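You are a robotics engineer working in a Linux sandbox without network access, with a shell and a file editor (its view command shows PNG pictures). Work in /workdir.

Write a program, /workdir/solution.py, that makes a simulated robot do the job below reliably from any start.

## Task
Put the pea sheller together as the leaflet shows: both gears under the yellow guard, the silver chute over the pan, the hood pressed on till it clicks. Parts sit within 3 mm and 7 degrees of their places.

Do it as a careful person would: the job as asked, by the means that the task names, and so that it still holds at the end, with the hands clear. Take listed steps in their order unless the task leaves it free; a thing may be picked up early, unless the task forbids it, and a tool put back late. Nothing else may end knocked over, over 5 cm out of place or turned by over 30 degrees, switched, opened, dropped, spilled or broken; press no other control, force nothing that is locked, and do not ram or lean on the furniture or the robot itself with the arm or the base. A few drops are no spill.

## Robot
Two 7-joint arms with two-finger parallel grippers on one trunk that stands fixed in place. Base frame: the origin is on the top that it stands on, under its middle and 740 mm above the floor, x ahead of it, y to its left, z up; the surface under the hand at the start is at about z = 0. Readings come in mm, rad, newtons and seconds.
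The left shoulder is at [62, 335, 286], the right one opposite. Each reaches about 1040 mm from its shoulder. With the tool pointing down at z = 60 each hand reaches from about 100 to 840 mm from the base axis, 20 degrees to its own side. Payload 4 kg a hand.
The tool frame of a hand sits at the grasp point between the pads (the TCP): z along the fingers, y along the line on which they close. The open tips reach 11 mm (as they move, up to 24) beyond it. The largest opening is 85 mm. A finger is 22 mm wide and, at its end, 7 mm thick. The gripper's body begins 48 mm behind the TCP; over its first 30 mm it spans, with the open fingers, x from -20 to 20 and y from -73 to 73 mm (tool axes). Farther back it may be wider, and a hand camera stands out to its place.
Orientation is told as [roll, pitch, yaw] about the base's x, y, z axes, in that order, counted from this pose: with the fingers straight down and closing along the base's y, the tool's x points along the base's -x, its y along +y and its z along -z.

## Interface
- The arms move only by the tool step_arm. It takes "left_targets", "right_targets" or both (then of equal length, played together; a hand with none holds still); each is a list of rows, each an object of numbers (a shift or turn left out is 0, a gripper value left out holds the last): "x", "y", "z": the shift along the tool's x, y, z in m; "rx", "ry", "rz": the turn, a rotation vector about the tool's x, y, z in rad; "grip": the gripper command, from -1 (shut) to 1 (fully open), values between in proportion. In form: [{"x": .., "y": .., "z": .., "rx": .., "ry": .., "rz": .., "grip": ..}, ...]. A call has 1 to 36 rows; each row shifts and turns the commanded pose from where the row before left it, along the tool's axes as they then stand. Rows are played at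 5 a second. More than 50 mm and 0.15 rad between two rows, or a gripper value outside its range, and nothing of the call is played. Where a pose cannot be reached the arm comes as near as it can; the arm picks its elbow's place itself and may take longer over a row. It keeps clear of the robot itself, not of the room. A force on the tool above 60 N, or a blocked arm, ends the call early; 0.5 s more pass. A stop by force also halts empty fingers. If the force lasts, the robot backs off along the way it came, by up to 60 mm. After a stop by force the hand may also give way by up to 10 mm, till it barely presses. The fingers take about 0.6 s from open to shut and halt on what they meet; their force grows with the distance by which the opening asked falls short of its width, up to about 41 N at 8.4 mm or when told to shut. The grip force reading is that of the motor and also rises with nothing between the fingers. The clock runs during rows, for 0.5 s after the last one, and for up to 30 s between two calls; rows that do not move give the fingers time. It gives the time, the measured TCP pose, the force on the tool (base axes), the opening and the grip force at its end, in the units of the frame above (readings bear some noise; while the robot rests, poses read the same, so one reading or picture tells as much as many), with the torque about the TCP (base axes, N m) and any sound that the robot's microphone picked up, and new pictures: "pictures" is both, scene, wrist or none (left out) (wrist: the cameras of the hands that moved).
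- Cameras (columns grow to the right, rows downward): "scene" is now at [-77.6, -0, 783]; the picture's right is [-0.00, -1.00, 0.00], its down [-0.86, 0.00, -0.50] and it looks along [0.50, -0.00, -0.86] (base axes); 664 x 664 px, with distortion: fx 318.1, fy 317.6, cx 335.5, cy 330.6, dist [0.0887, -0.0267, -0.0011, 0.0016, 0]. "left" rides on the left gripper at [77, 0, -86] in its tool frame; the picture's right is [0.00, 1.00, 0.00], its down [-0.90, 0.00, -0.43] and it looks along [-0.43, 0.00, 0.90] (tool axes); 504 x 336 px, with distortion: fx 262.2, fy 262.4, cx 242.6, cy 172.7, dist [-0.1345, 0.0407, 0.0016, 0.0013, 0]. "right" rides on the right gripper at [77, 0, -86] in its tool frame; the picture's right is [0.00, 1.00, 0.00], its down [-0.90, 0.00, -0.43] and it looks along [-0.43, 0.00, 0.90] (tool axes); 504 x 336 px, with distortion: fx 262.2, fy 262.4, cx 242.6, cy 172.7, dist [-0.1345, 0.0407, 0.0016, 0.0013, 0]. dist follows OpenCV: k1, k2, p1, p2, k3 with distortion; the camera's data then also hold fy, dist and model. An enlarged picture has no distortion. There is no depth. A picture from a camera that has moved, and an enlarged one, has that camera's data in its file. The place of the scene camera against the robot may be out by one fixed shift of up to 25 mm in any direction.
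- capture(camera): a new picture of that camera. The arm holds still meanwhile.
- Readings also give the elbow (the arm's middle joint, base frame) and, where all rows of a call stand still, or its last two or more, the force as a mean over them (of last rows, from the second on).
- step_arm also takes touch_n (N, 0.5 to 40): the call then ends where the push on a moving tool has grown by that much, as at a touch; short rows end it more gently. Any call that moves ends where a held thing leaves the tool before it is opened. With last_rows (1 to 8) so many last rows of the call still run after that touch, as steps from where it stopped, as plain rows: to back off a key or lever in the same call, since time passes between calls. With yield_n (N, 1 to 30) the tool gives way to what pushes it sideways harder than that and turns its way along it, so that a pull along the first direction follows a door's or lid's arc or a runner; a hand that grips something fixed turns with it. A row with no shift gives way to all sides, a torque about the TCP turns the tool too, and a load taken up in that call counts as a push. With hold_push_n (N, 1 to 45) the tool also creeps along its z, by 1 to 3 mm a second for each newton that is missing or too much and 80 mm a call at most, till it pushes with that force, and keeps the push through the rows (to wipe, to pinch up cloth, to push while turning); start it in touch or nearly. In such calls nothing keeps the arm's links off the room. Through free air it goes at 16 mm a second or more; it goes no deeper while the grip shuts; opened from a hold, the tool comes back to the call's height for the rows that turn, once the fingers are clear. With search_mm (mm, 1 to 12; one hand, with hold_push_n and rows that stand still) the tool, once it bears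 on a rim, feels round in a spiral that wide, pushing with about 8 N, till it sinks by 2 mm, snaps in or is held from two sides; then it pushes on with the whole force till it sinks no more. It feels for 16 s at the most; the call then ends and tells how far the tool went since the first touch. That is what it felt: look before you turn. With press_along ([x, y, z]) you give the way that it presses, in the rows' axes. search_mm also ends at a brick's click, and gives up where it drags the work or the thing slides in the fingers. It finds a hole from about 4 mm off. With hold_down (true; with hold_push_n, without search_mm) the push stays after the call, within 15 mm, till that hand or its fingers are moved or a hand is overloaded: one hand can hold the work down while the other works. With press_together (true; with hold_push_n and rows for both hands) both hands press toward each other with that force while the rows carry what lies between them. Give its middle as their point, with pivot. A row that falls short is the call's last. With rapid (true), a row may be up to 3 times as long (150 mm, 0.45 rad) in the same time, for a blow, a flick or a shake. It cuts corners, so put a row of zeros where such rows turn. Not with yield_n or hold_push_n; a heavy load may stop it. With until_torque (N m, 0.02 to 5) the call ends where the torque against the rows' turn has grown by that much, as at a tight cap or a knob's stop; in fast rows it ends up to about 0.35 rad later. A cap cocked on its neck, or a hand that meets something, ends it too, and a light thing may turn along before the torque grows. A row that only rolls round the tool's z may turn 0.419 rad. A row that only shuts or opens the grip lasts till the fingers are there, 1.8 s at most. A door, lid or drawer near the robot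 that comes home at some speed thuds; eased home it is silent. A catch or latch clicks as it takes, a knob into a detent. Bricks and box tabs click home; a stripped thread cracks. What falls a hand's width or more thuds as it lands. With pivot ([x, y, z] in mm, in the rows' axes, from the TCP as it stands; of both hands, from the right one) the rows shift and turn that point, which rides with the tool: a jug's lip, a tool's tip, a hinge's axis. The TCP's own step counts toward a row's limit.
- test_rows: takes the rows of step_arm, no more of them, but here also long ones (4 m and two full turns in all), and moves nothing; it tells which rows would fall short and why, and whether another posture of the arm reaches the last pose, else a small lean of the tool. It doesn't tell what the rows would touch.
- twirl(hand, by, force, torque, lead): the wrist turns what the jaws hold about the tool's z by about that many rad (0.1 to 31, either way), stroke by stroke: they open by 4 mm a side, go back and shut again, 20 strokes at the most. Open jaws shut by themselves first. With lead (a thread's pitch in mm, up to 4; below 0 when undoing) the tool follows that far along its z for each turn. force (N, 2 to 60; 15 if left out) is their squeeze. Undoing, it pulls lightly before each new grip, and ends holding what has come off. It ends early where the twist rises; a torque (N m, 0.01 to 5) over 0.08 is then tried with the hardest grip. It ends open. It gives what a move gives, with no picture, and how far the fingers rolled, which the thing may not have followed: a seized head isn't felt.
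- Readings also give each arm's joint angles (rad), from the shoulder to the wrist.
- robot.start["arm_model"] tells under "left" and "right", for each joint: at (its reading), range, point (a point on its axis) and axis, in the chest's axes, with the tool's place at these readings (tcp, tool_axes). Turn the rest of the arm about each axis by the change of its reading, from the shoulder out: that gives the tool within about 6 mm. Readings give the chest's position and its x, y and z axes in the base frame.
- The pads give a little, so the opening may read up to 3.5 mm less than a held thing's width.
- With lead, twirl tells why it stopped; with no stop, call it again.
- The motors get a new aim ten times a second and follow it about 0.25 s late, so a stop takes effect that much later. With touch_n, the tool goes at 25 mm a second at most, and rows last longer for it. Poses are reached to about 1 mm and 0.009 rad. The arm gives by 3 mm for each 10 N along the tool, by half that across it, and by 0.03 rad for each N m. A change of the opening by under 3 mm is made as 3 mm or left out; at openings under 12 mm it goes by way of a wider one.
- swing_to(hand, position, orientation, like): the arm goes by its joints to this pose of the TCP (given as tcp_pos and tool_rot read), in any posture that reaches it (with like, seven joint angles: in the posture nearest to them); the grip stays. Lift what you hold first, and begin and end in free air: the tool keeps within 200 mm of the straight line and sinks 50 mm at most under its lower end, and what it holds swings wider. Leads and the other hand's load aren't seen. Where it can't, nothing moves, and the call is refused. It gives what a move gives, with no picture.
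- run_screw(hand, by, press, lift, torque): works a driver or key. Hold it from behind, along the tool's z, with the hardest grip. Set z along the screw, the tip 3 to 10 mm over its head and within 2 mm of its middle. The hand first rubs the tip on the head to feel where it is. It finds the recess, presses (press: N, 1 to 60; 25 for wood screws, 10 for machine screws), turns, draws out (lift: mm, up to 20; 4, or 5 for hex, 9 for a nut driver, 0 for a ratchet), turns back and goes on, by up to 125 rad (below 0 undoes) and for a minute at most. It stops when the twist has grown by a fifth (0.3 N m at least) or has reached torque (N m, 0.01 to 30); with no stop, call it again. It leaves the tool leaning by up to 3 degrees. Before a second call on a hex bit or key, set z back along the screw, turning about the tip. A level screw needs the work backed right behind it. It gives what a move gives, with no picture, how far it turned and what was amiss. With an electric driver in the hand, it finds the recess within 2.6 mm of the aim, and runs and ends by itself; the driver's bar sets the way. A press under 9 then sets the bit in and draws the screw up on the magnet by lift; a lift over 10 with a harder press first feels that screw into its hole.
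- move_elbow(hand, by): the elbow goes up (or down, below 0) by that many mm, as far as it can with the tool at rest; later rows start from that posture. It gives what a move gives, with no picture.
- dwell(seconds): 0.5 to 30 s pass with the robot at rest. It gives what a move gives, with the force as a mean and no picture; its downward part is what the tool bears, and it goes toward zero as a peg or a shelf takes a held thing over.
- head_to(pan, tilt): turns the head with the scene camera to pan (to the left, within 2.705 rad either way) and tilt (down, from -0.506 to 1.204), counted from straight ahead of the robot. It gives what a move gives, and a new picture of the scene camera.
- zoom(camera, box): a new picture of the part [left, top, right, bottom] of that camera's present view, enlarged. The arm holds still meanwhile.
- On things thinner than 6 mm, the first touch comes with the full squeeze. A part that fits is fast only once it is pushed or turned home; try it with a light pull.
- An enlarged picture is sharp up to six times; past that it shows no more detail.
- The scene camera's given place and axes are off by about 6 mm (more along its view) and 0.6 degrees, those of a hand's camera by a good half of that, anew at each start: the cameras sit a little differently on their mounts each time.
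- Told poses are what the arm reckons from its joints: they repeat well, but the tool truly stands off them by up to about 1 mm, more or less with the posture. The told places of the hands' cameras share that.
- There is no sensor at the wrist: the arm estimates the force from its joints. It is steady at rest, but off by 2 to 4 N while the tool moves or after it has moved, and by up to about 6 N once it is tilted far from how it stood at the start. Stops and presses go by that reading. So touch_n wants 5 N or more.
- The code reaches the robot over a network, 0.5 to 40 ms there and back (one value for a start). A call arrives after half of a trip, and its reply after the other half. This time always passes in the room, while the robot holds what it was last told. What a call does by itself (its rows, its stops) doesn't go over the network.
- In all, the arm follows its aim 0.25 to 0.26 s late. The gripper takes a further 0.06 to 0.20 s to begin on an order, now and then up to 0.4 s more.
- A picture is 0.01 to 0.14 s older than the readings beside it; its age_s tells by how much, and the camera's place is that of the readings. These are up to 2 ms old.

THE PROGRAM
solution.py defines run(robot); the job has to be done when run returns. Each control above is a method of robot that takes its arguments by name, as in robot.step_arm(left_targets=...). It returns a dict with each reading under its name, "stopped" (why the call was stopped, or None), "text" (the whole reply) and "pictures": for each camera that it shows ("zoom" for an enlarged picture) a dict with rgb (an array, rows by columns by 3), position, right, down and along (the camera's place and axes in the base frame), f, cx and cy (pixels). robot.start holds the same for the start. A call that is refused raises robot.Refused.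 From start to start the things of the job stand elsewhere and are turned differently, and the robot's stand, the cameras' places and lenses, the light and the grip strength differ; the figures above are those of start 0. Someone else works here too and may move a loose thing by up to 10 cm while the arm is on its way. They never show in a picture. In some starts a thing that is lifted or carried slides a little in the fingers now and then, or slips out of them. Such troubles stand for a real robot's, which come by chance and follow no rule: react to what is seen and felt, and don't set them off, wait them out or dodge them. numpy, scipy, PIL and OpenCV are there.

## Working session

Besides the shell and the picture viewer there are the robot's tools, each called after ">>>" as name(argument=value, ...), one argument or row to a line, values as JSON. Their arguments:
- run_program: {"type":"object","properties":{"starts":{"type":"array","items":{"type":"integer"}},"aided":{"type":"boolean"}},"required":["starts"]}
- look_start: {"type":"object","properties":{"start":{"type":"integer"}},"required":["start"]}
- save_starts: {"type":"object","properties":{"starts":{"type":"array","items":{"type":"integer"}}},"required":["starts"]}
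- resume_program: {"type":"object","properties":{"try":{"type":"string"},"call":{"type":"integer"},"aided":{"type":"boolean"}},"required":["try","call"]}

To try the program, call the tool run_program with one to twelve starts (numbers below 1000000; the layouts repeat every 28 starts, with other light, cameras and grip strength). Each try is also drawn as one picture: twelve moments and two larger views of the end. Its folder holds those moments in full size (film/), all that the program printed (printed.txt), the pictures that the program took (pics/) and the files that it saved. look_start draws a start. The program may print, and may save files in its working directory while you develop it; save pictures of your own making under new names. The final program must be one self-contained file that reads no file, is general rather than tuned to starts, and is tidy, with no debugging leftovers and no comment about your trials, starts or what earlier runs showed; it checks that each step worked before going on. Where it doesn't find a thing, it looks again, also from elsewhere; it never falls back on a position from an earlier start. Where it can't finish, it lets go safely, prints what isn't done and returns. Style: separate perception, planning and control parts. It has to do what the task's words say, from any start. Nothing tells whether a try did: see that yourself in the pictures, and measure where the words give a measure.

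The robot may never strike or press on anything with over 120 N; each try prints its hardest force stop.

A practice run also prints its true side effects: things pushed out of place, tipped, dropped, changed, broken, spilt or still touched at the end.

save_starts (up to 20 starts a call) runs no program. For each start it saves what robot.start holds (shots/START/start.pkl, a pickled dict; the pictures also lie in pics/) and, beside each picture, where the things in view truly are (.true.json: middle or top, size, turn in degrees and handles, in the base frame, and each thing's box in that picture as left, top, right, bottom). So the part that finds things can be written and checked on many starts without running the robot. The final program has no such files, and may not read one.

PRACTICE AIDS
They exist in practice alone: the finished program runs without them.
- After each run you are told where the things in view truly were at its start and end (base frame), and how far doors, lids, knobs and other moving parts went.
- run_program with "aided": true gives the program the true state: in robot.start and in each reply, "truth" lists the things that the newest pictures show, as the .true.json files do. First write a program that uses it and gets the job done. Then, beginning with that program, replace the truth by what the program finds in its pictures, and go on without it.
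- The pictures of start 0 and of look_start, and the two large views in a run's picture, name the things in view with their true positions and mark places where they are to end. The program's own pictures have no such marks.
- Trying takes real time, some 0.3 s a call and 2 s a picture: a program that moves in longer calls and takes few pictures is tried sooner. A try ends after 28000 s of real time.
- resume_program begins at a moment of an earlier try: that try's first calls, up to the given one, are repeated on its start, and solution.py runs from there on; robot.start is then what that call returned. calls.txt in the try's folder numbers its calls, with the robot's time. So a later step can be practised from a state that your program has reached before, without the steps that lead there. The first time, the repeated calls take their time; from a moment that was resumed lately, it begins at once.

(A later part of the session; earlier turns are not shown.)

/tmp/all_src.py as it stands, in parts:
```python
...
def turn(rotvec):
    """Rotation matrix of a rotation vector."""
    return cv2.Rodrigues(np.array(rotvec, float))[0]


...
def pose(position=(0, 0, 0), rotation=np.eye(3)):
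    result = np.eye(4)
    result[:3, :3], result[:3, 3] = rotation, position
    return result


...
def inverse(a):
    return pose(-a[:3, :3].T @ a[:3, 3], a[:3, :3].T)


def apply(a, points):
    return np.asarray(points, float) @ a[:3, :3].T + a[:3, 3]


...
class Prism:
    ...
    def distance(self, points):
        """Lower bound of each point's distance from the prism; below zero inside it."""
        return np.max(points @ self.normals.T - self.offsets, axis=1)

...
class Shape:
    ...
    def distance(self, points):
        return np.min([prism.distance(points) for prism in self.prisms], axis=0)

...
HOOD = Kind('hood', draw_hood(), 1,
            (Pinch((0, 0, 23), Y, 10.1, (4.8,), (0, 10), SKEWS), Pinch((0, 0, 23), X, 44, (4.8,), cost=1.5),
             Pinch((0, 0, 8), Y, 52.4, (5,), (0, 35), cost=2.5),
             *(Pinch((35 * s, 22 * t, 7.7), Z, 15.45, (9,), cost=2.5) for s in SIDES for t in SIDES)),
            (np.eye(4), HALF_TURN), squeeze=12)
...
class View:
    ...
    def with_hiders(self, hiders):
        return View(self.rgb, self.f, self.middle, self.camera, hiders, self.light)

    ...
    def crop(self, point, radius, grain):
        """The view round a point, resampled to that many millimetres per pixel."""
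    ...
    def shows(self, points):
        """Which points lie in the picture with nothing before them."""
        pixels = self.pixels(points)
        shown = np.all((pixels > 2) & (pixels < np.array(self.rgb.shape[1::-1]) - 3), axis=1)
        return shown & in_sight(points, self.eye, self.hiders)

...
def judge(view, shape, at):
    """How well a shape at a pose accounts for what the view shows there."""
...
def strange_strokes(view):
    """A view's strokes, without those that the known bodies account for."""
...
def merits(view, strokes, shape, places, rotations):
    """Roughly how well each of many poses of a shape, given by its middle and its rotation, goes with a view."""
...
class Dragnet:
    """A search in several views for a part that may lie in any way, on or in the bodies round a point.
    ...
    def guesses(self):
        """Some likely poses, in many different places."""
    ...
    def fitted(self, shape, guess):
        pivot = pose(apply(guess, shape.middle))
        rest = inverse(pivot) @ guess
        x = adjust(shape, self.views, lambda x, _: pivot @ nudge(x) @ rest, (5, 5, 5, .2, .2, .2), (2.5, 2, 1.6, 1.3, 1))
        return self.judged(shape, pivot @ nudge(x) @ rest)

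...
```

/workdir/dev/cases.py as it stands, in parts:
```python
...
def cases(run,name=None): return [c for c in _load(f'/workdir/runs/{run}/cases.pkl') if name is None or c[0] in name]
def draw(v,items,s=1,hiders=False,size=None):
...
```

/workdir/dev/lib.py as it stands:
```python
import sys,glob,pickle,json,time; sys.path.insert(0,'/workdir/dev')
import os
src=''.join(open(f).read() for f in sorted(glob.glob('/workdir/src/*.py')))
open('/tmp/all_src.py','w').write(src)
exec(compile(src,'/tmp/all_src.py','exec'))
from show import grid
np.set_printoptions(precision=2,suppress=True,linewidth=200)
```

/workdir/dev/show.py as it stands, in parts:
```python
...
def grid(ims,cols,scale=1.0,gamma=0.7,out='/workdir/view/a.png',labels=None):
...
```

```bash
cd /workdir/dev; cat > t31.py <<'EOF'
from cases import *
run,n=sys.argv[1].split(':'); c=[c for c in cases(run,['haul']) if c[1]==int(n)][0]
views,kind,centre,h=c[2]; bodies=views[0].hiders[3:]; name='roller hood' if kind is HOOD else kind.name
t=min((t for t in c[4]['t'] if t['name']==name),key=lambda t:np.linalg.norm(t['centre']-centre))
vs=[v.with_hiders(v.hiders[:3]) for v in views]; net=Dragnet(vs,kind,centre,bodies,np.random.default_rng(0)); sh=kind.shape
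G=[]
for a in np.arange(24)*np.pi/12:
  for b in np.arange(36)*np.pi/18:
    R=turn(Z*a)@turn(X*np.radians(t['tilt']))@turn(Z*b)
    V=sh.verts@R.T; G.append(pose(t['centre']-(V.min(0)+V.max(0))/2,R)); G.append(pose(t['centre']-R@sh.centre,R))
crops=[v.crop(centre,170,1.8) for v in net.views]; P=[(p,strange_strokes(p)) for p in crops]
pl=np.array([apply(g,sh.middle) for g in G]); Rs=np.array([g[:3,:3] for g in G])
m=sum(merits(*p,sh,pl,Rs) for p in P)/4
S=[net.fitted(sh,G[k]) for k in np.argsort(-m)[:30]]; s=max(S,key=score_of); s=net.fitted(sh,s.pose)
print('%.2f %.2f'%(s.score,s.shown),apply(s.pose,sh.centre).round(),t['centre'],'tilt %.0f'%np.degrees(np.arccos(s.pose[2,2])),[round(judge(v,sh,s.pose).score,2) for v in net.views])
print('merit',[merits(*p,sh,apply(s.pose,sh.middle)[None],s.pose[None,:3,:3]).round(2) for p in P],'size',net.size)
mid=apply(s.pose,sh.middle)[None]; print('room',min([mid[0,2]]+[b.shape.distance(apply(inverse(b.pose),mid))[0] for b in bodies]),[v.shows(mid) for v in net.views])
for g in net.guesses()[:5]: print(apply(g,sh.centre).round(),[merits(*p,sh,apply(g,sh.middle)[None],g[None,:3,:3]).round(2) for p in P])
grid([draw(v.crop(apply(s.pose,sh.centre),90,.46),[(sh,s.pose,'x')],size=390) for v in net.views],4,1,gamma=1)
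EOF
python t31.py 021_start126:359
```

```text
0.73 0.80 [ 441. -112.   47.] [440.0, -113.0, 47.0] tilt 151 [np.float64(0.76), np.float64(0.75), np.float64(0.71), np.float64(0.71)]
merit [array([0.57]), array([0.46]), array([0.58]), array([0.55])] size 64.31634570322964
room 21.467914181145886 [array([ True]), array([ True]), array([ True]), array([ True])]
[ 440. -112.   41.] [array([0.48]), array([0.48]), array([0.4]), array([0.45])]
[ 434. -115.   32.] [array([0.31]), array([0.47]), array([0.42]), array([0.52])]
[484. -94.  57.] [array([0.58]), array([0.42]), array([0.3]), array([0.37])]
[ 467. -117.   33.] [array([0.29]), array([0.38]), array([0.43]), array([0.54])]
[ 443. -113.   27.] [array([0.52]), array([0.44]), array([0.29]), array([0.55])]
```

View /workdir/view/a.png

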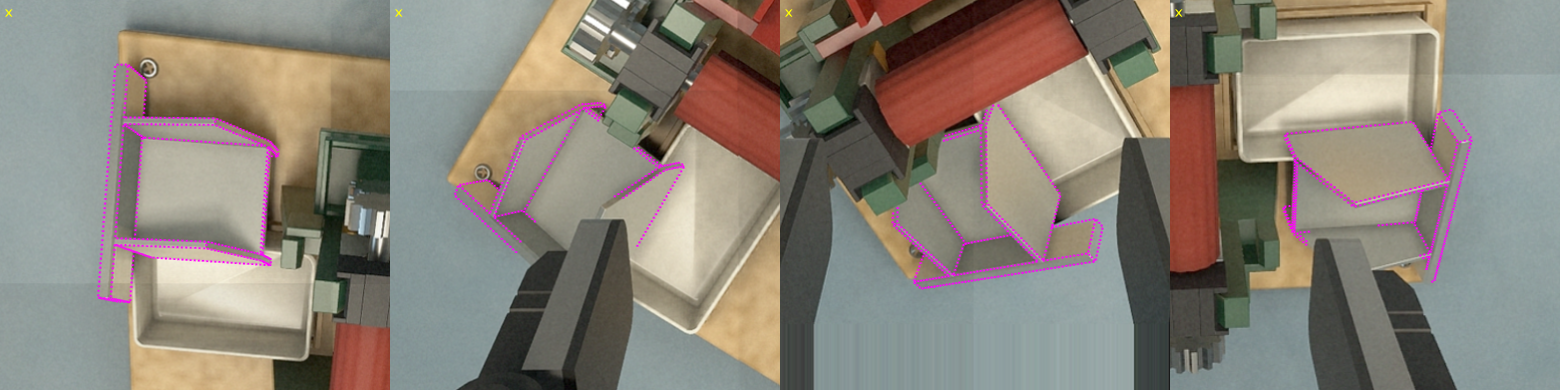

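```bash
cd /workdir; ls; wc -l src/*; ls dev; ls -d */ | head -50
```

```text
dev
pics
runs
shots
solution.py
src
start0
view
    17 src/00_head.py
   255 src/10_geometry.py
   286 src/20_kit.py
   681 src/30_perception.py
   671 src/40_planning.py
   221 src/50_control.py
   597 src/60_job.py
  2728 total
astray.py
base.py
bench.py
benchall.sh
both.sh
build.sh
cases.py
collect.py
colours.pkl
colours.py
colours2.py
debug.py
ed.py
eng.py
exp8.py
fit_frame.py
fit_misc.py
fit_parts.py
frameP.pkl
frameP2.pkl
frameP3.pkl
kin.py
layouts.pkl
layouts.py
lib.py
list_hard.py
mock.py
mockall.sh
mont.py
odd.py
odd.sh
partsP.pkl
refit.py
replay.py
rerun.py
show.py
show2.py
slips.py
stats.py
stress.py
stress.sh
sum.py
t1.py
t10.py
t11.py
t12.py
t13.py
t14.py
t15.py
t16.py
t17.py
t18.py
t19.py
t2.py
t20.py
t21.py
t22.py
t23.py
t24.py
t25.py
t26.py
t27.py
t28.py
t29.py
t3.py
t30.py
t31.py
t4.py
t5.py
t6.py
t6.sh
t7.py
t8.py
t9.py
t_blob.py
t_leaf.py
t_leaf2.py
t_survey.py
track.py
tri.py
try_astray.py
why.py
dev/
pics/
runs/
shots/
src/
start0/
view/
```

```bash
cd /workdir; cat src/60_job.py
```

```text
# =============================================================================================
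# The job
# =============================================================================================

class Setback(Exception):
    """Something went wrong that another attempt may mend."""


class Stuck(Exception):
    """The job can't go on."""


class Mover:
    """Takes the hands from place to place, and notices when that fails."""

    def __init__(self, rig, planner):
        self.rig, self.planner = rig, planner
        self.fall = None        # where a part was last lost from the fingers

    def check_load(self, arm):
        if arm.load and arm.width < arm.load.width - 4.2:
            name, arm.load, self.fall = arm.load.kind.name, None, arm.tool[:3, 3]
            raise Setback(f'the {name} slipped out of the fingers')

    def follow(self, arm, path, stride=47):
        arrived = self.rig.travel(arm, path, stride)
        if self.rig.blocked:
            self.planner.leeway = -12
        self.check_load(arm)
        if not arrived:
            raise Setback(f'the {arm.name} hand fell short of where it was sent')

    def try_going(self, arm, goals):
        """Go to the first of these poses to which there is a way; that pose, or None."""
        for goal in goals:
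            path = self.planner.route(arm, goal)
            if path:
                self.follow(arm, path)
                return goal
        return None

    def go(self, arm, *goals):
        """Go to one of these poses, if need be by way of home; that pose."""
        goal = self.try_going(arm, goals)
        if goal is None and not arm.at_home:
            self.park(arm)
            goal = self.try_going(arm, goals)
        if goal is None:
            raise Setback(f'the {arm.name} hand has no clear way')
        return goal

    def park(self, arm):
        if arm.at_home:
            return
        path = self.planner.way_home(arm)
        if not path:
            raise Setback(f'the {arm.name} hand has no clear way home')
        self.follow(arm, path)
        self.rig.settle(arm)
        self.check_load(arm)
        if not arm.at_home and self.try_going(arm, [arm.home]) is None:
            raise Setback(f'the {arm.name} arm could not swing home')

    def clear_way_for(self, arm):
        for other in self.rig.arms:
            if other is not arm:
                self.park(other)


class Scout:
    """Finds out where things are, and keeps the bench's record of them true."""

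    def __init__(self, mover, cameras, bench):
        self.mover, self.planner, self.arms = mover, mover.planner, mover.rig.arms
        self.cameras, self.bench = cameras, bench
        self.calibrated = []
        self.mirages = []       # the kind and the place of each sighting that a closer look disproved
        self.lots = np.random.default_rng(0)

    def in_reach(self, points):
        reach = np.min([np.linalg.norm(points[:, :2] - arm.chain.shoulder[:2], axis=1) for arm in self.arms], axis=0)
        return (reach < 1080) & (points[:, 0] > -80)

    def overview(self):
        for arm in self.arms:
            self.mover.park(arm)
        return self.cameras.overview()

    def first_views(self):
        """The table as the head sees it, and then as each hand does from high above."""
        yield self.overview()
        for arm in self.arms:
            self.mover.clear_way_for(arm)
            ahead = np.array([450, .3 * arm.chain.shoulder[1], 0])
            if self.mover.try_going(arm, self.planner.lookouts(arm, ahead, 520, [(1.6, 0), (.4, 0)])) is not None:
                yield self.cameras.all_round(arm)

    def find_frame(self):
        for view in self.first_views():
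            self.find_leaflet(view)
            for frame in discover(view, {FRAME: 1}, lambda kind, points: self.in_reach(points)):
                self.bench.frame = Body(FRAME.shape, planar(*frame.pose[:2, 3], yaw_of(frame.pose)))
                self.bench.ground += footprint(self.bench.frame)
                return True
        raise Setback('the frame is not in sight')

    def find_leaflet(self, view):
        at = discover_leaflet(view, self.in_reach)
        if at is not None:
            self.bench.loose = [thing for thing in self.bench.loose if thing.kind is not LEAFLET]
            self.bench.loose.append(Thing(LEAFLET.shape, planar(*at[:2, 3], yaw_of(at)), 8, LEAFLET))

    def circle(self, arm, body, height, distance):
        """Take a hand round a body, halting at up to four sides; each time, the point at which its camera aims."""
        self.mover.clear_way_for(arm)
        for bearing, tilt in ((.5, 0), (1.6, .3), (2.7, -.2), (3.8, .1)):
            bearings = itertools.product((bearing, bearing - .35, bearing + .35), (tilt, tilt - .3, tilt + .3))
            middle = np.r_[body.pose[:2, 3], height]
            if self.mover.try_going(arm, self.planner.lookouts(arm, middle, distance, bearings)) is not None:
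                yield middle

    def calibrate(self, arm):
        """Look at the frame from all sides, to learn where it is and how the hand's camera sits on its mount."""
        frame, views = self.bench.frame, []
        for middle in self.circle(arm, frame, 72, 290):
            views.append(self.cameras.close_up(arm, [middle], 135, but=frame))
            if not self.calibrated and len(views) == 1:
                seen = locate_near(views[0], FRAME, frame.pose, 50)
                if seen.score < SURE:
                    views.clear()
                    continue
                correction = planar(*seen.pose[:2, 3], yaw_of(seen.pose)) @ inverse(frame.pose)
                for body in self.bench.bodies():
                    body.pose = correction @ body.pose
        spread = (2, 2, .3, .002, .002, .003) if self.calibrated else (6, 6, .3, .002, .002, .03)
        at, error, score = calibrate(views, frame.pose, spread) if len(views) > 1 else (None, None, 0)
        if score < SURE:
            raise Setback(f"the {arm.name} hand's camera could not be checked against the frame")
        self.cameras.errors[arm.name] = self.cameras.errors[arm.name] @ error
        if not self.calibrated:
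            frame.pose = at
        arm.correct((frame.pose - at)[:3, 3])
        self.calibrated.append(arm)
        return True

    def correct_overview(self, view):
        """Correct the scene camera's pose by where it shows the frame."""
        frame = self.bench.frame.pose
        view.hiders += self.bench.seated
        seen = locate_near(view, FRAME, frame, 50)
        if seen.score > SURE - .15:
            error = inverse(view.camera) @ frame @ inverse(seen.pose) @ view.camera
            self.cameras.errors['scene'] = self.cameras.errors['scene'] @ error
            view.camera = view.camera @ error
        view.hiders.append(Body(FRAME.shape, frame, 2))

    def take_stock(self, view):
        """Check the known things against a view, and look in it for those that are missing."""
        fixed, things, claims = view.hiders, list(self.bench.loose), []
        for thing in things:
            view.hiders = fixed + [other for other in things if other is not thing]
            level = thing.kind is not LEAFLET and not thing.astray
            seen = level and refine(view, thing.shape, thing.pose, lying_spread(thing.kind), 3)
            if seen and seen.shown > .6:
                self.bench.loose.remove(thing)
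                if seen.score > SURE - .08:
                    claims.append((thing.kind, replace(seen, pose=thing.pose, score=seen.score + .08)))
        view.hiders = fixed + [Body(thing.shape, thing.pose, max(4, thing.blur)) for thing in self.bench.loose]
        for kinds in ((REST,), PARTS):
            self.look_for(view, kinds, claims=[claim for claim in claims if claim[0] in kinds])

    def look_for(self, view, kinds, floor=0.0, **options):
        def allowed(kind, points):
            fooled = sum(np.linalg.norm(points[:, :2] - spot[:2], axis=1) < 25
                         for other, spot in self.mirages if other is kind)
            return (fooled < 2) & self.in_reach(points) & (self.bench.on_board(points) == (floor > 0))
        for thing in discover(view, {kind: self.bench.missing(kind) for kind in kinds}, allowed, floor, **options):
            self.bench.add(thing.kind, thing.pose)

    def survey(self):
        view = self.overview()
        self.correct_overview(view)
        self.find_leaflet(view)
        self.take_stock(view)
        return view

    def search(self, view, kinds, looks):
        """Find the missing parts of these kinds, lying in any way: in an overview, and then with the hands'
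        cameras, first at hidden places and where one fell."""
        grid = np.stack(np.meshgrid(np.arange(0, 1060, 30.), np.arange(-600, 500, 30.), 20.), axis=-1).reshape(-1, 3)
        grid = grid[self.in_reach(grid) & (self.bench.within_table(grid) > -110)]
        grid = grid[[min(body.clearance(point[None]) for body in view.hiders) > 0 for point in grid]]
        need = np.where(view.shows(grid), .1, 1)
        if self.mover.fall is not None:
            need *= .05 + np.exp(-np.sum((grid - self.mover.fall)[:, :2] ** 2, axis=1) / 220 ** 2)
        for looks_left in range(looks, -1, -1):
            for floor in (0, BOARD_TOP):
                self.look_for(view, kinds, floor, anyhow=True)
            if not any(self.bench.missing(kind) for kind in kinds):
                return
            if looks_left:
                arm, seen = self.go_looking(grid, need)
                need[seen] *= .15
                view = self.cameras.all_round(arm)
                view.hiders += [self.bench.frame, *self.bench.seated]
                self.take_stock(view)
        self.mirages.clear()

    def go_looking(self, grid, need):
        """Take a hand to where it sees the most of the points that need a look; the arm, and those points."""
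        options, bodies = [], self.bench.bodies() + [Body(HEAD_POST, np.eye(4))] + [arm.foot for arm in self.arms]
        for arm, target in itertools.product(self.arms, thinned(grid[need > .5 * need.max()], 12)):
            for tool in self.planner.lookouts(arm, target, 330, [(.4, 0), (1.6, 0), (3.1, 0), (3.1, .6)]):
                local = apply(inverse(tool @ arm.mount), grid)
                seen = np.all(np.abs(local[:, :2]) < local[:, 2:] * (.75, .45), axis=1) & (local[:, 2] < 520)
                if self.planner.strain(arm, tool) < np.inf and seen.any():
                    seen[seen] = in_sight(grid[seen], apply(tool, arm.mount[:3, 3]), bodies)
                    options.append((need[seen].sum(), arm, tool, seen))
        for _, arm, tool, seen in sorted(options, key=lambda option: -option[0]):
            self.mover.clear_way_for(arm)
            if self.mover.try_going(arm, [tool]) is not None:
                return arm, seen
        raise Setback('there is nowhere left to look from')

    def look_closely(self, arm, thing):
        """Find a thing exactly, from a hand that stands before it."""
        kind = thing.kind
        view = self.cameras.close_up(arm, apply(thing.pose, kind.shape.verts), 24, but=thing)
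        if thing.astray:
            seen = locate(view, kind.shape, [thing.pose], 5, (2, 2, 1, .02, .02, .02))
        else:
            seen = locate_afresh(view, kind, thing.pose, BOARD_TOP * self.bench.on_board(thing.centre))
        if seen.score < SURE - .15 * thing.astray:
            self.doubt(arm, thing)
            raise Setback(f'the {kind.name} is not where it was seen')
        thing.pose = right_way_round(view, kind, seen).pose

    def check_grip(self, arm, also=()):
        """See how the part sits in the fingers; the view in which that was seen, with some other points."""
        load = arm.load
        view = self.cameras.close_up(arm, np.vstack([apply(arm.held().pose, load.kind.shape.verts), *also]), 14)
        seen = locate_held(view, load.kind, arm.tool, load.grip)
        if seen.score < SURE - .1:
            raise Setback(f'the {load.kind.name} is not seen in the fingers')
        load.grip = inverse(arm.tool) @ seen.pose
        view.hiders.append(arm.held())
        return view

    def check_aim(self, arm, step):
        """See the held part and its seat in one picture, and correct the arm's reckoning by it."""
        frame = self.bench.frame
        seat = apply(frame.pose, step.seat)
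        view = self.check_grip(arm, [seat + 45 * way for way in (X, -X, Y, -Y)])
        view.hiders.remove(frame)
        seen = refine(view, FRAME.shape, frame.pose, (1.5, 1.5, .4, .002, .002, .003), 2.6)
        if seen.shown > .1 and seen.score > SURE * ramp(seen.shown, .05, .3):
            arm.correct(seat - apply(seen.pose, step.seat))

    def face(self, arm, points, but=None):
        """Take a hand to where its camera sees the most of these points."""
        bodies, bearings = self.bench.bodies(but), itertools.product(np.arange(8) * np.pi / 4, (0, .35, -.35))
        tools = self.planner.lookouts(arm, points.mean(0), 230, bearings)
        self.mover.clear_way_for(arm)
        self.mover.go(arm, *sorted(tools, key=lambda at: -in_sight(points, apply(at, arm.mount[:3, 3]), bodies).sum()))

    def inspect(self, thing):
        """Find a thing and its neighbours exactly, with whichever hand gets a view of them."""
        for arm in sorted(self.arms, key=lambda arm: abs(np.linalg.norm(thing.centre - arm.chain.shoulder) - 600)):
            try:
                self.face(arm, apply(thing.pose, thinned(thing.shape.points, 150)), but=thing)
            except Setback:
                continue
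            self.look_closely(arm, thing)
            view = self.cameras.close_up(arm, [thing.centre], ELBOW_ROOM)
            for other in self.bench.loose:
                near = 0 < np.linalg.norm(other.centre - thing.centre) < ELBOW_ROOM
                if near and other.kind is not LEAFLET and not other.astray:
                    view.hiders.remove(other)
                    seen = locate_near(view, other.kind, other.pose, 10)
                    other.pose = seen.pose if seen.score > CLEAR else other.pose
                    view.hiders.append(other)
            return

    def check_seat(self, arm, step):
        """Whether a part that was felt to go home is in its seat; one that is plainly caught above it counts as
        loose again. The first look is from where the hand is."""
        seat, shape = self.bench.seat(step), step.kind.shape
        for from_here in (True, False):
            if not from_here:
                self.face(arm, apply(seat, thinned(shape.points, 150)))
            seen = locate_seated(self.cameras.close_up(arm, apply(seat, shape.verts), 20), step.kind, seat)
            home = np.linalg.norm(apply(seen.pose, shape.middle) - apply(seat, shape.middle)) < 4.5
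            if home and seen.score > SURE - .08:
                break
        else:
            if seen.score > SURE + .15:
                self.bench.add(step.kind, seen.pose, astray=True)
                return False
        self.bench.fill(step)
        return True

    def doubt(self, arm, thing):
        """Forget a thing that wasn't as it was seen. If it lay astray, or has misled before, look all round there."""
        again = any(kind is thing.kind and np.linalg.norm(spot - thing.centre) < 25 for kind, spot in self.mirages)
        self.bench.loose.remove(thing)
        self.mirages.append((thing.kind, thing.centre))
        if again or thing.astray:
            self.hunt(arm, thing, [thing.kind])

    def hunt(self, arm, body, kinds):
        """Look from all sides for missing parts of these kinds, lying in any way round where a body is or was, and
        then whether the parts that only stand in a low rim have been knocked out of it."""
        centre, height = np.r_[body.pose[:2, 3], 72], 95 if body is self.bench.frame else body.centre[2]
        views = [self.cameras.in_detail(arm, middle, 140) for middle in self.circle(arm, body, height, 310)]
        if len(views) < 2:
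            return
        for kind in kinds:
            self.fish(Dragnet(views, kind, centre, self.bench.bodies(), self.lots))
        for step in STEPS:
            thing = self.bench.sitter(step)
            if thing and step.kind in (PAN, GUARD):
                self.recheck(Dragnet(views, step.kind, centre, self.bench.bodies(thing), self.lots), step)

    def fish(self, net):
        """Enter in the record what a dragnet finds, which may have dropped into a seat or be caught above it."""
        steps = [step for step in STEPS if step.kind is net.kind and not self.bench.sitter(step)]
        seen = net.haul([shifted(self.bench.seat(step), Z * height) for step in steps for height in range(0, 65, 4)])
        if seen.score > SURE + .05:
            filled = [step for step in steps if self.bench.holds(step, seen.pose)]
            if filled:
                self.bench.fill(filled[0])
            else:
                self.bench.add(net.kind, seen.pose, astray=not net.kind.lies_flat(seen.pose))

    def recheck(self, net, step):
        """Take a part off the record of seated ones if the views plainly show it elsewhere, or its seat empty."""
        home = net.fitted(step.kind.shape, self.bench.seat(step))
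        if home.shown < .25 or (home.score > SURE and self.bench.holds(step, home.pose)):
            return
        seen = net.haul([home.pose])
        if seen.score > SURE + .1 and not self.bench.holds(step, seen.pose):
            self.bench.unseat(step, seen.pose)
        elif seen.score < SURE - .1:
            self.bench.seated.remove(self.bench.sitter(step))

    def track_down(self, kind):
        """Find a missing part: all over the table and then, if a hand has had one, about the frame."""
        self.search(self.survey(), [kind], 10)
        for arm in self.arms:
            if kind in self.bench.lost():
                self.hunt(arm, self.bench.frame, [kind])


class Job:
    """Handles the parts, step by step."""

    def __init__(self, robot):
        self.rig = Rig(robot)
        self.arms = self.rig.arms
        self.bench = Bench(self.arms)
        self.planner = Planner(self.arms, self.bench, self.rig.reaches)
        self.mover = Mover(self.rig, self.planner)
        self.scout = Scout(self.mover, Cameras(self.rig, self.bench), self.bench)
        self.checked_fall = None

    def approach(self, plan, things):
        """Bring a hand before one of these things and find it exactly; how 'plan' goes on from there, if at all."""
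        for _ in range(4):
            transfer = plan(things)
            if transfer is None:
                return None
            arm, things = transfer.arm, [transfer.thing]
            self.mover.clear_way_for(arm)
            self.rig.open_to(arm, transfer.opening)
            self.mover.follow(arm, transfer.path)
            self.scout.look_closely(arm, transfer.thing)
            transfer = plan(things)
            if transfer and transfer.arm is arm and len(transfer.path) == 1:
                return transfer
        return None

    def next_move(self, step):
        """Stand ready to take a step's part or, if it can't be come at, to take a neighbour out of its way."""
        known, plan = self.bench.known(step.kind), functools.partial(self.planner.transfer, step)
        things = [thing for thing in known if self.bench.on_board(thing.centre)] or known
        transfer = self.approach(plan, things)
        if not transfer:
            self.scout.inspect(things[0])
            transfer = self.approach(plan, things)
        if not transfer:
            neighbours = [other for other in self.bench.loose if other is not things[0] and other.kind in PARTS
                          and np.linalg.norm(other.centre - things[0].centre) < ELBOW_ROOM + other.shape.radius / 2]
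            transfer = self.approach(functools.partial(self.planner.clearing, things[0]), neighbours)
        if not transfer:
            raise Setback(f'there is no way to take the {step.kind.name}')
        return transfer

    def pick(self, transfer):
        arm, thing, grasp = transfer.arm, transfer.thing, transfer.grasp
        tool, width = thing.pose @ grasp.closing, grasp.pinch.width
        self.rig.open_to(arm, transfer.opening)
        self.mover.follow(arm, [backed(tool, LOOK_BACK - 15)], 30)
        if not self.rig.feel(arm, tool, 5, 8):
            self.give_up(transfer, f'the fingers touched something at the {thing.kind.name}')
        self.rig.set_jaws(arm, max(width - thing.kind.squeeze, .3))
        if not width - 4 < arm.width < width + 2.5:
            self.give_up(transfer, f'the fingers did not close on the {thing.kind.name}')
        self.bench.take(thing)
        arm.load = Load(thing.kind, inverse(grasp.held), width)
        self.mover.follow(arm, [shifted(arm.tool, shift) for shift in transfer.lift], 10)

    def give_up(self, transfer, reason):
        """Draw back from a grasp that has failed."""
        arm, thing = transfer.arm, transfer.thing
        self.rig.open_to(arm, transfer.opening)
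        self.rig.travel(arm, [backed(thing.pose @ transfer.grasp.closing, LOOK_BACK)], 15)
        self.scout.doubt(arm, thing)
        raise Setback(reason)

    def release(self, arm, spare, *retreat):
        """Open by that much, and go through these poses."""
        self.rig.set_jaws(arm, arm.load.width + spare)
        arm.load = None
        self.rig.travel(arm, list(retreat), 20)

    def lay_down(self, arm, spot):
        kind = arm.load.kind
        self.mover.go(arm, shifted(spot.release @ inverse(arm.load.grip), 25 * Z))
        with contextlib.suppress(Setback):
            self.scout.check_grip(arm)
        tool = spot.release @ inverse(arm.load.grip)
        if angle_between(tool, arm.tool) < .5 and height_of(tool, arm.load.width) > -5:
            self.mover.follow(arm, [shifted(tool, 15 * Z)], 20)
        lowest = min(apply(arm.held().pose, kind.shape.verts)[:, 2].min() + 1, height_of(arm.tool, arm.load.width) - 1)
        self.rig.feel(arm, shifted(arm.tool, -Z * lowest), 3, 7)
        self.mover.check_load(arm)
        self.release(arm, 20, backed(arm.tool, 30), shifted(backed(arm.tool, 30), 35 * Z))
        self.bench.add(kind, spot.rest)

    def put_back(self, arm):
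        """Lay down what the hand holds, wherever there is room."""
        spot = self.planner.way_down(arm)
        if not spot:
            self.mover.park(arm)
            spot = self.planner.way_down(arm)
        if not spot:
            raise Setback(f'there is no room to lay the {arm.load.kind.name} down')
        self.lay_down(arm, spot)

    def line_up(self, arm, step):
        """Hold the part right over its seat; the tool's pose when the part is seated."""
        hover = Z * (step.mouth + HOVER - step.seat[2])
        for _ in range(5):
            self.scout.check_aim(arm, step)
            held = inverse(arm.load.grip)
            target = min(self.planner.seat_poses(step), key=lambda at: angle_between(at @ held, arm.tool))
            if step.kind in (CRANK, PLAIN):
                roll = rotvec_of((target @ held)[:3, :3] @ arm.tool[:3, :3].T) @ target[:3, 0]
                target = target @ pose(rotation=turn(-X * roll))
            tool = target @ held
            if not self.planner.can_seat(arm, step, target, held, arm.load.width, 0):
                raise Setback(f'the {step.kind.name} sits badly in the fingers')
            if gap_between(shifted(tool, hover), arm.tool) < 5 and angle_between(tool, arm.tool) < .07:
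                return tool
            self.mover.go(arm, shifted(tool, hover))
        raise Setback(f"the {step.kind.name} won't keep still in the fingers")

    def lower(self, arm, step, tool):
        """Lower the part by feel; whether it got down to its seat."""
        def short():
            self.mover.check_load(arm)
            return arm.tool[2, 3] - tool[2, 3] - step.drop > 2.5
        self.rig.feel(arm, shifted(tool, Z * (step.drop or -1)), 3.5, 11)
        for _ in range(2):
            if short() and not step.drop:
                self.rig.probe(arm)
        return not short()

    def insert(self, arm, step, target):
        depth = step.mouth - step.seat[2]
        self.mover.go(arm, shifted(target @ inverse(arm.load.grip), Z * (depth + HOVER)))
        for offset in ((0, 0), (0, 0), (1.2, 0), (-1.2, 0)):
            tool = shifted(self.line_up(arm, step), self.bench.frame.pose[:3, :2] @ offset)
            self.mover.follow(arm, [shifted(tool, Z * (depth + 4))], 8)
            if self.lower(arm, step, tool):
                return self.release(arm, 8, shifted(arm.tool, 15 * Z), shifted(arm.tool, max(depth + 35, 60) * Z))
            self.mover.follow(arm, [shifted(arm.tool, Z * (depth + HOVER - (arm.tool - tool)[2, 3]))], 10)
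        raise Setback(f"the {step.kind.name} doesn't go down into its seat")

    def place(self, step):
        """Take a part to its seat, or to a better place on the table; whether it is then seated."""
        if self.bench.missing(step.kind):
            self.scout.track_down(step.kind)
        if self.bench.sitter(step):
            return True
        if not self.bench.known(step.kind):
            raise Setback(f'no {step.kind.name} is to be found')
        transfer = self.next_move(step)
        self.pick(transfer)
        if transfer.laying:
            self.lay_down(transfer.arm, transfer.laying)
            return False
        self.rig.heard = ''
        self.insert(transfer.arm, step, transfer.target)
        if not self.scout.check_seat(transfer.arm, step):
            raise Setback(f'the {step.kind.name} is caught above its seat')
        return True

    def press_home(self, step):
        """Press on the hood's handle with shut fingertips, harder and harder, until it clicks."""
        arm, frame = min(self.arms, key=lambda arm: arm.at_home), self.bench.frame.pose
        top = apply(frame, step.seat + Z * (HOOD.shape.hi[2] + tip_reach(0)))
        tools = [pose(top + 25 * Z, frame[:3, :3] @ turn(Z * k * np.pi / 2) @ TOOL_DOWN) for k in range(4)]
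        self.rig.set_jaws(arm, 0)
        above = self.mover.go(arm, *sorted(tools, key=lambda tool: abs(spin_between(arm.tool, tool))))
        self.rig.feel(arm, shifted(above, -28 * Z), 3, 6)
        if abs(arm.tool[2, 3] - top[2]) < 4:
            for newtons in (15, 25, 35, 45):
                if not self.rig.heard_click():
                    self.rig.press(arm, newtons)
            if not self.rig.heard_click():
                self.rig.play(arm, between(arm.aim, shifted(arm.aim, -4.5 * Z), 1))
        self.rig.travel(arm, [shifted(arm.tool, 85 * Z)], 15)
        self.rig.set_jaws(arm, 50)
        if not self.rig.heard_click():
            self.bench.unseat(step, self.bench.seat(step))
            raise Setback('the hood did not click')

    def attempt(self, step):
        """Make one move toward doing a step, or an earlier one that has come undone; whether all these are done."""
        undone = [other for other in STEPS[:STEPS.index(step) + 1] if not self.bench.sitter(other)]
        if undone and not (self.place(undone[0]) and len(undone) == 1):
            return False
        if step.kind is HOOD and not self.rig.heard_click():
            self.press_home(step)
        return True

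    def recover(self):
        for arm in self.arms:
            if arm.load:
                self.put_back(arm)
        fall, frame = self.mover.fall, self.bench.frame
        if fall is not self.checked_fall and np.linalg.norm((fall - frame.pose[:3, 3])[:2]) < 220:
            self.checked_fall = fall
            self.scout.hunt(min(self.arms, key=lambda arm: arm.at_home), frame, self.bench.lost())
        if self.scout.calibrated:
            self.scout.survey()

    def persist(self, tries, action, *arguments):
        """Repeat an action until it says that it is done, recovering from setbacks."""
        trouble = None
        for _ in range(tries):
            try:
                if trouble:
                    self.recover()
                trouble = None
                if action(*arguments):
                    return
            except Setback as setback:
                print(f'Setback: {setback}.')
                trouble = setback
        raise Stuck(trouble or 'it takes too many moves')

    def prepare(self):
        self.persist(2, self.scout.find_frame)
        for arm in self.arms:
            self.persist(3, self.scout.calibrate, arm)
        with contextlib.suppress(Setback):
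            self.scout.search(self.scout.survey(), PARTS, 4)

    def fit(self, step):
        self.persist(12, self.attempt, step)

    def wind_up(self):
        """Lay down whatever is still held, and take the hands away."""
        for arm in sorted(self.arms, key=lambda arm: arm.at_home):
            for _ in range(3):
                with contextlib.suppress(Setback):
                    if arm.load:
                        self.put_back(arm)
                    self.mover.park(arm)


def run(robot):
    job, steps = Job(robot), list(STEPS)
    try:
        job.prepare()
        while steps:
            job.fit(steps[0])
            steps.pop(0)
    except Stuck as trouble:
        print(f'Stopped, as {trouble}. Not in place:', ', '.join(step.kind.name for step in steps))
    job.wind_up()
    if not steps:
        print('The pea sheller is put together, and its hood has clicked.')
```

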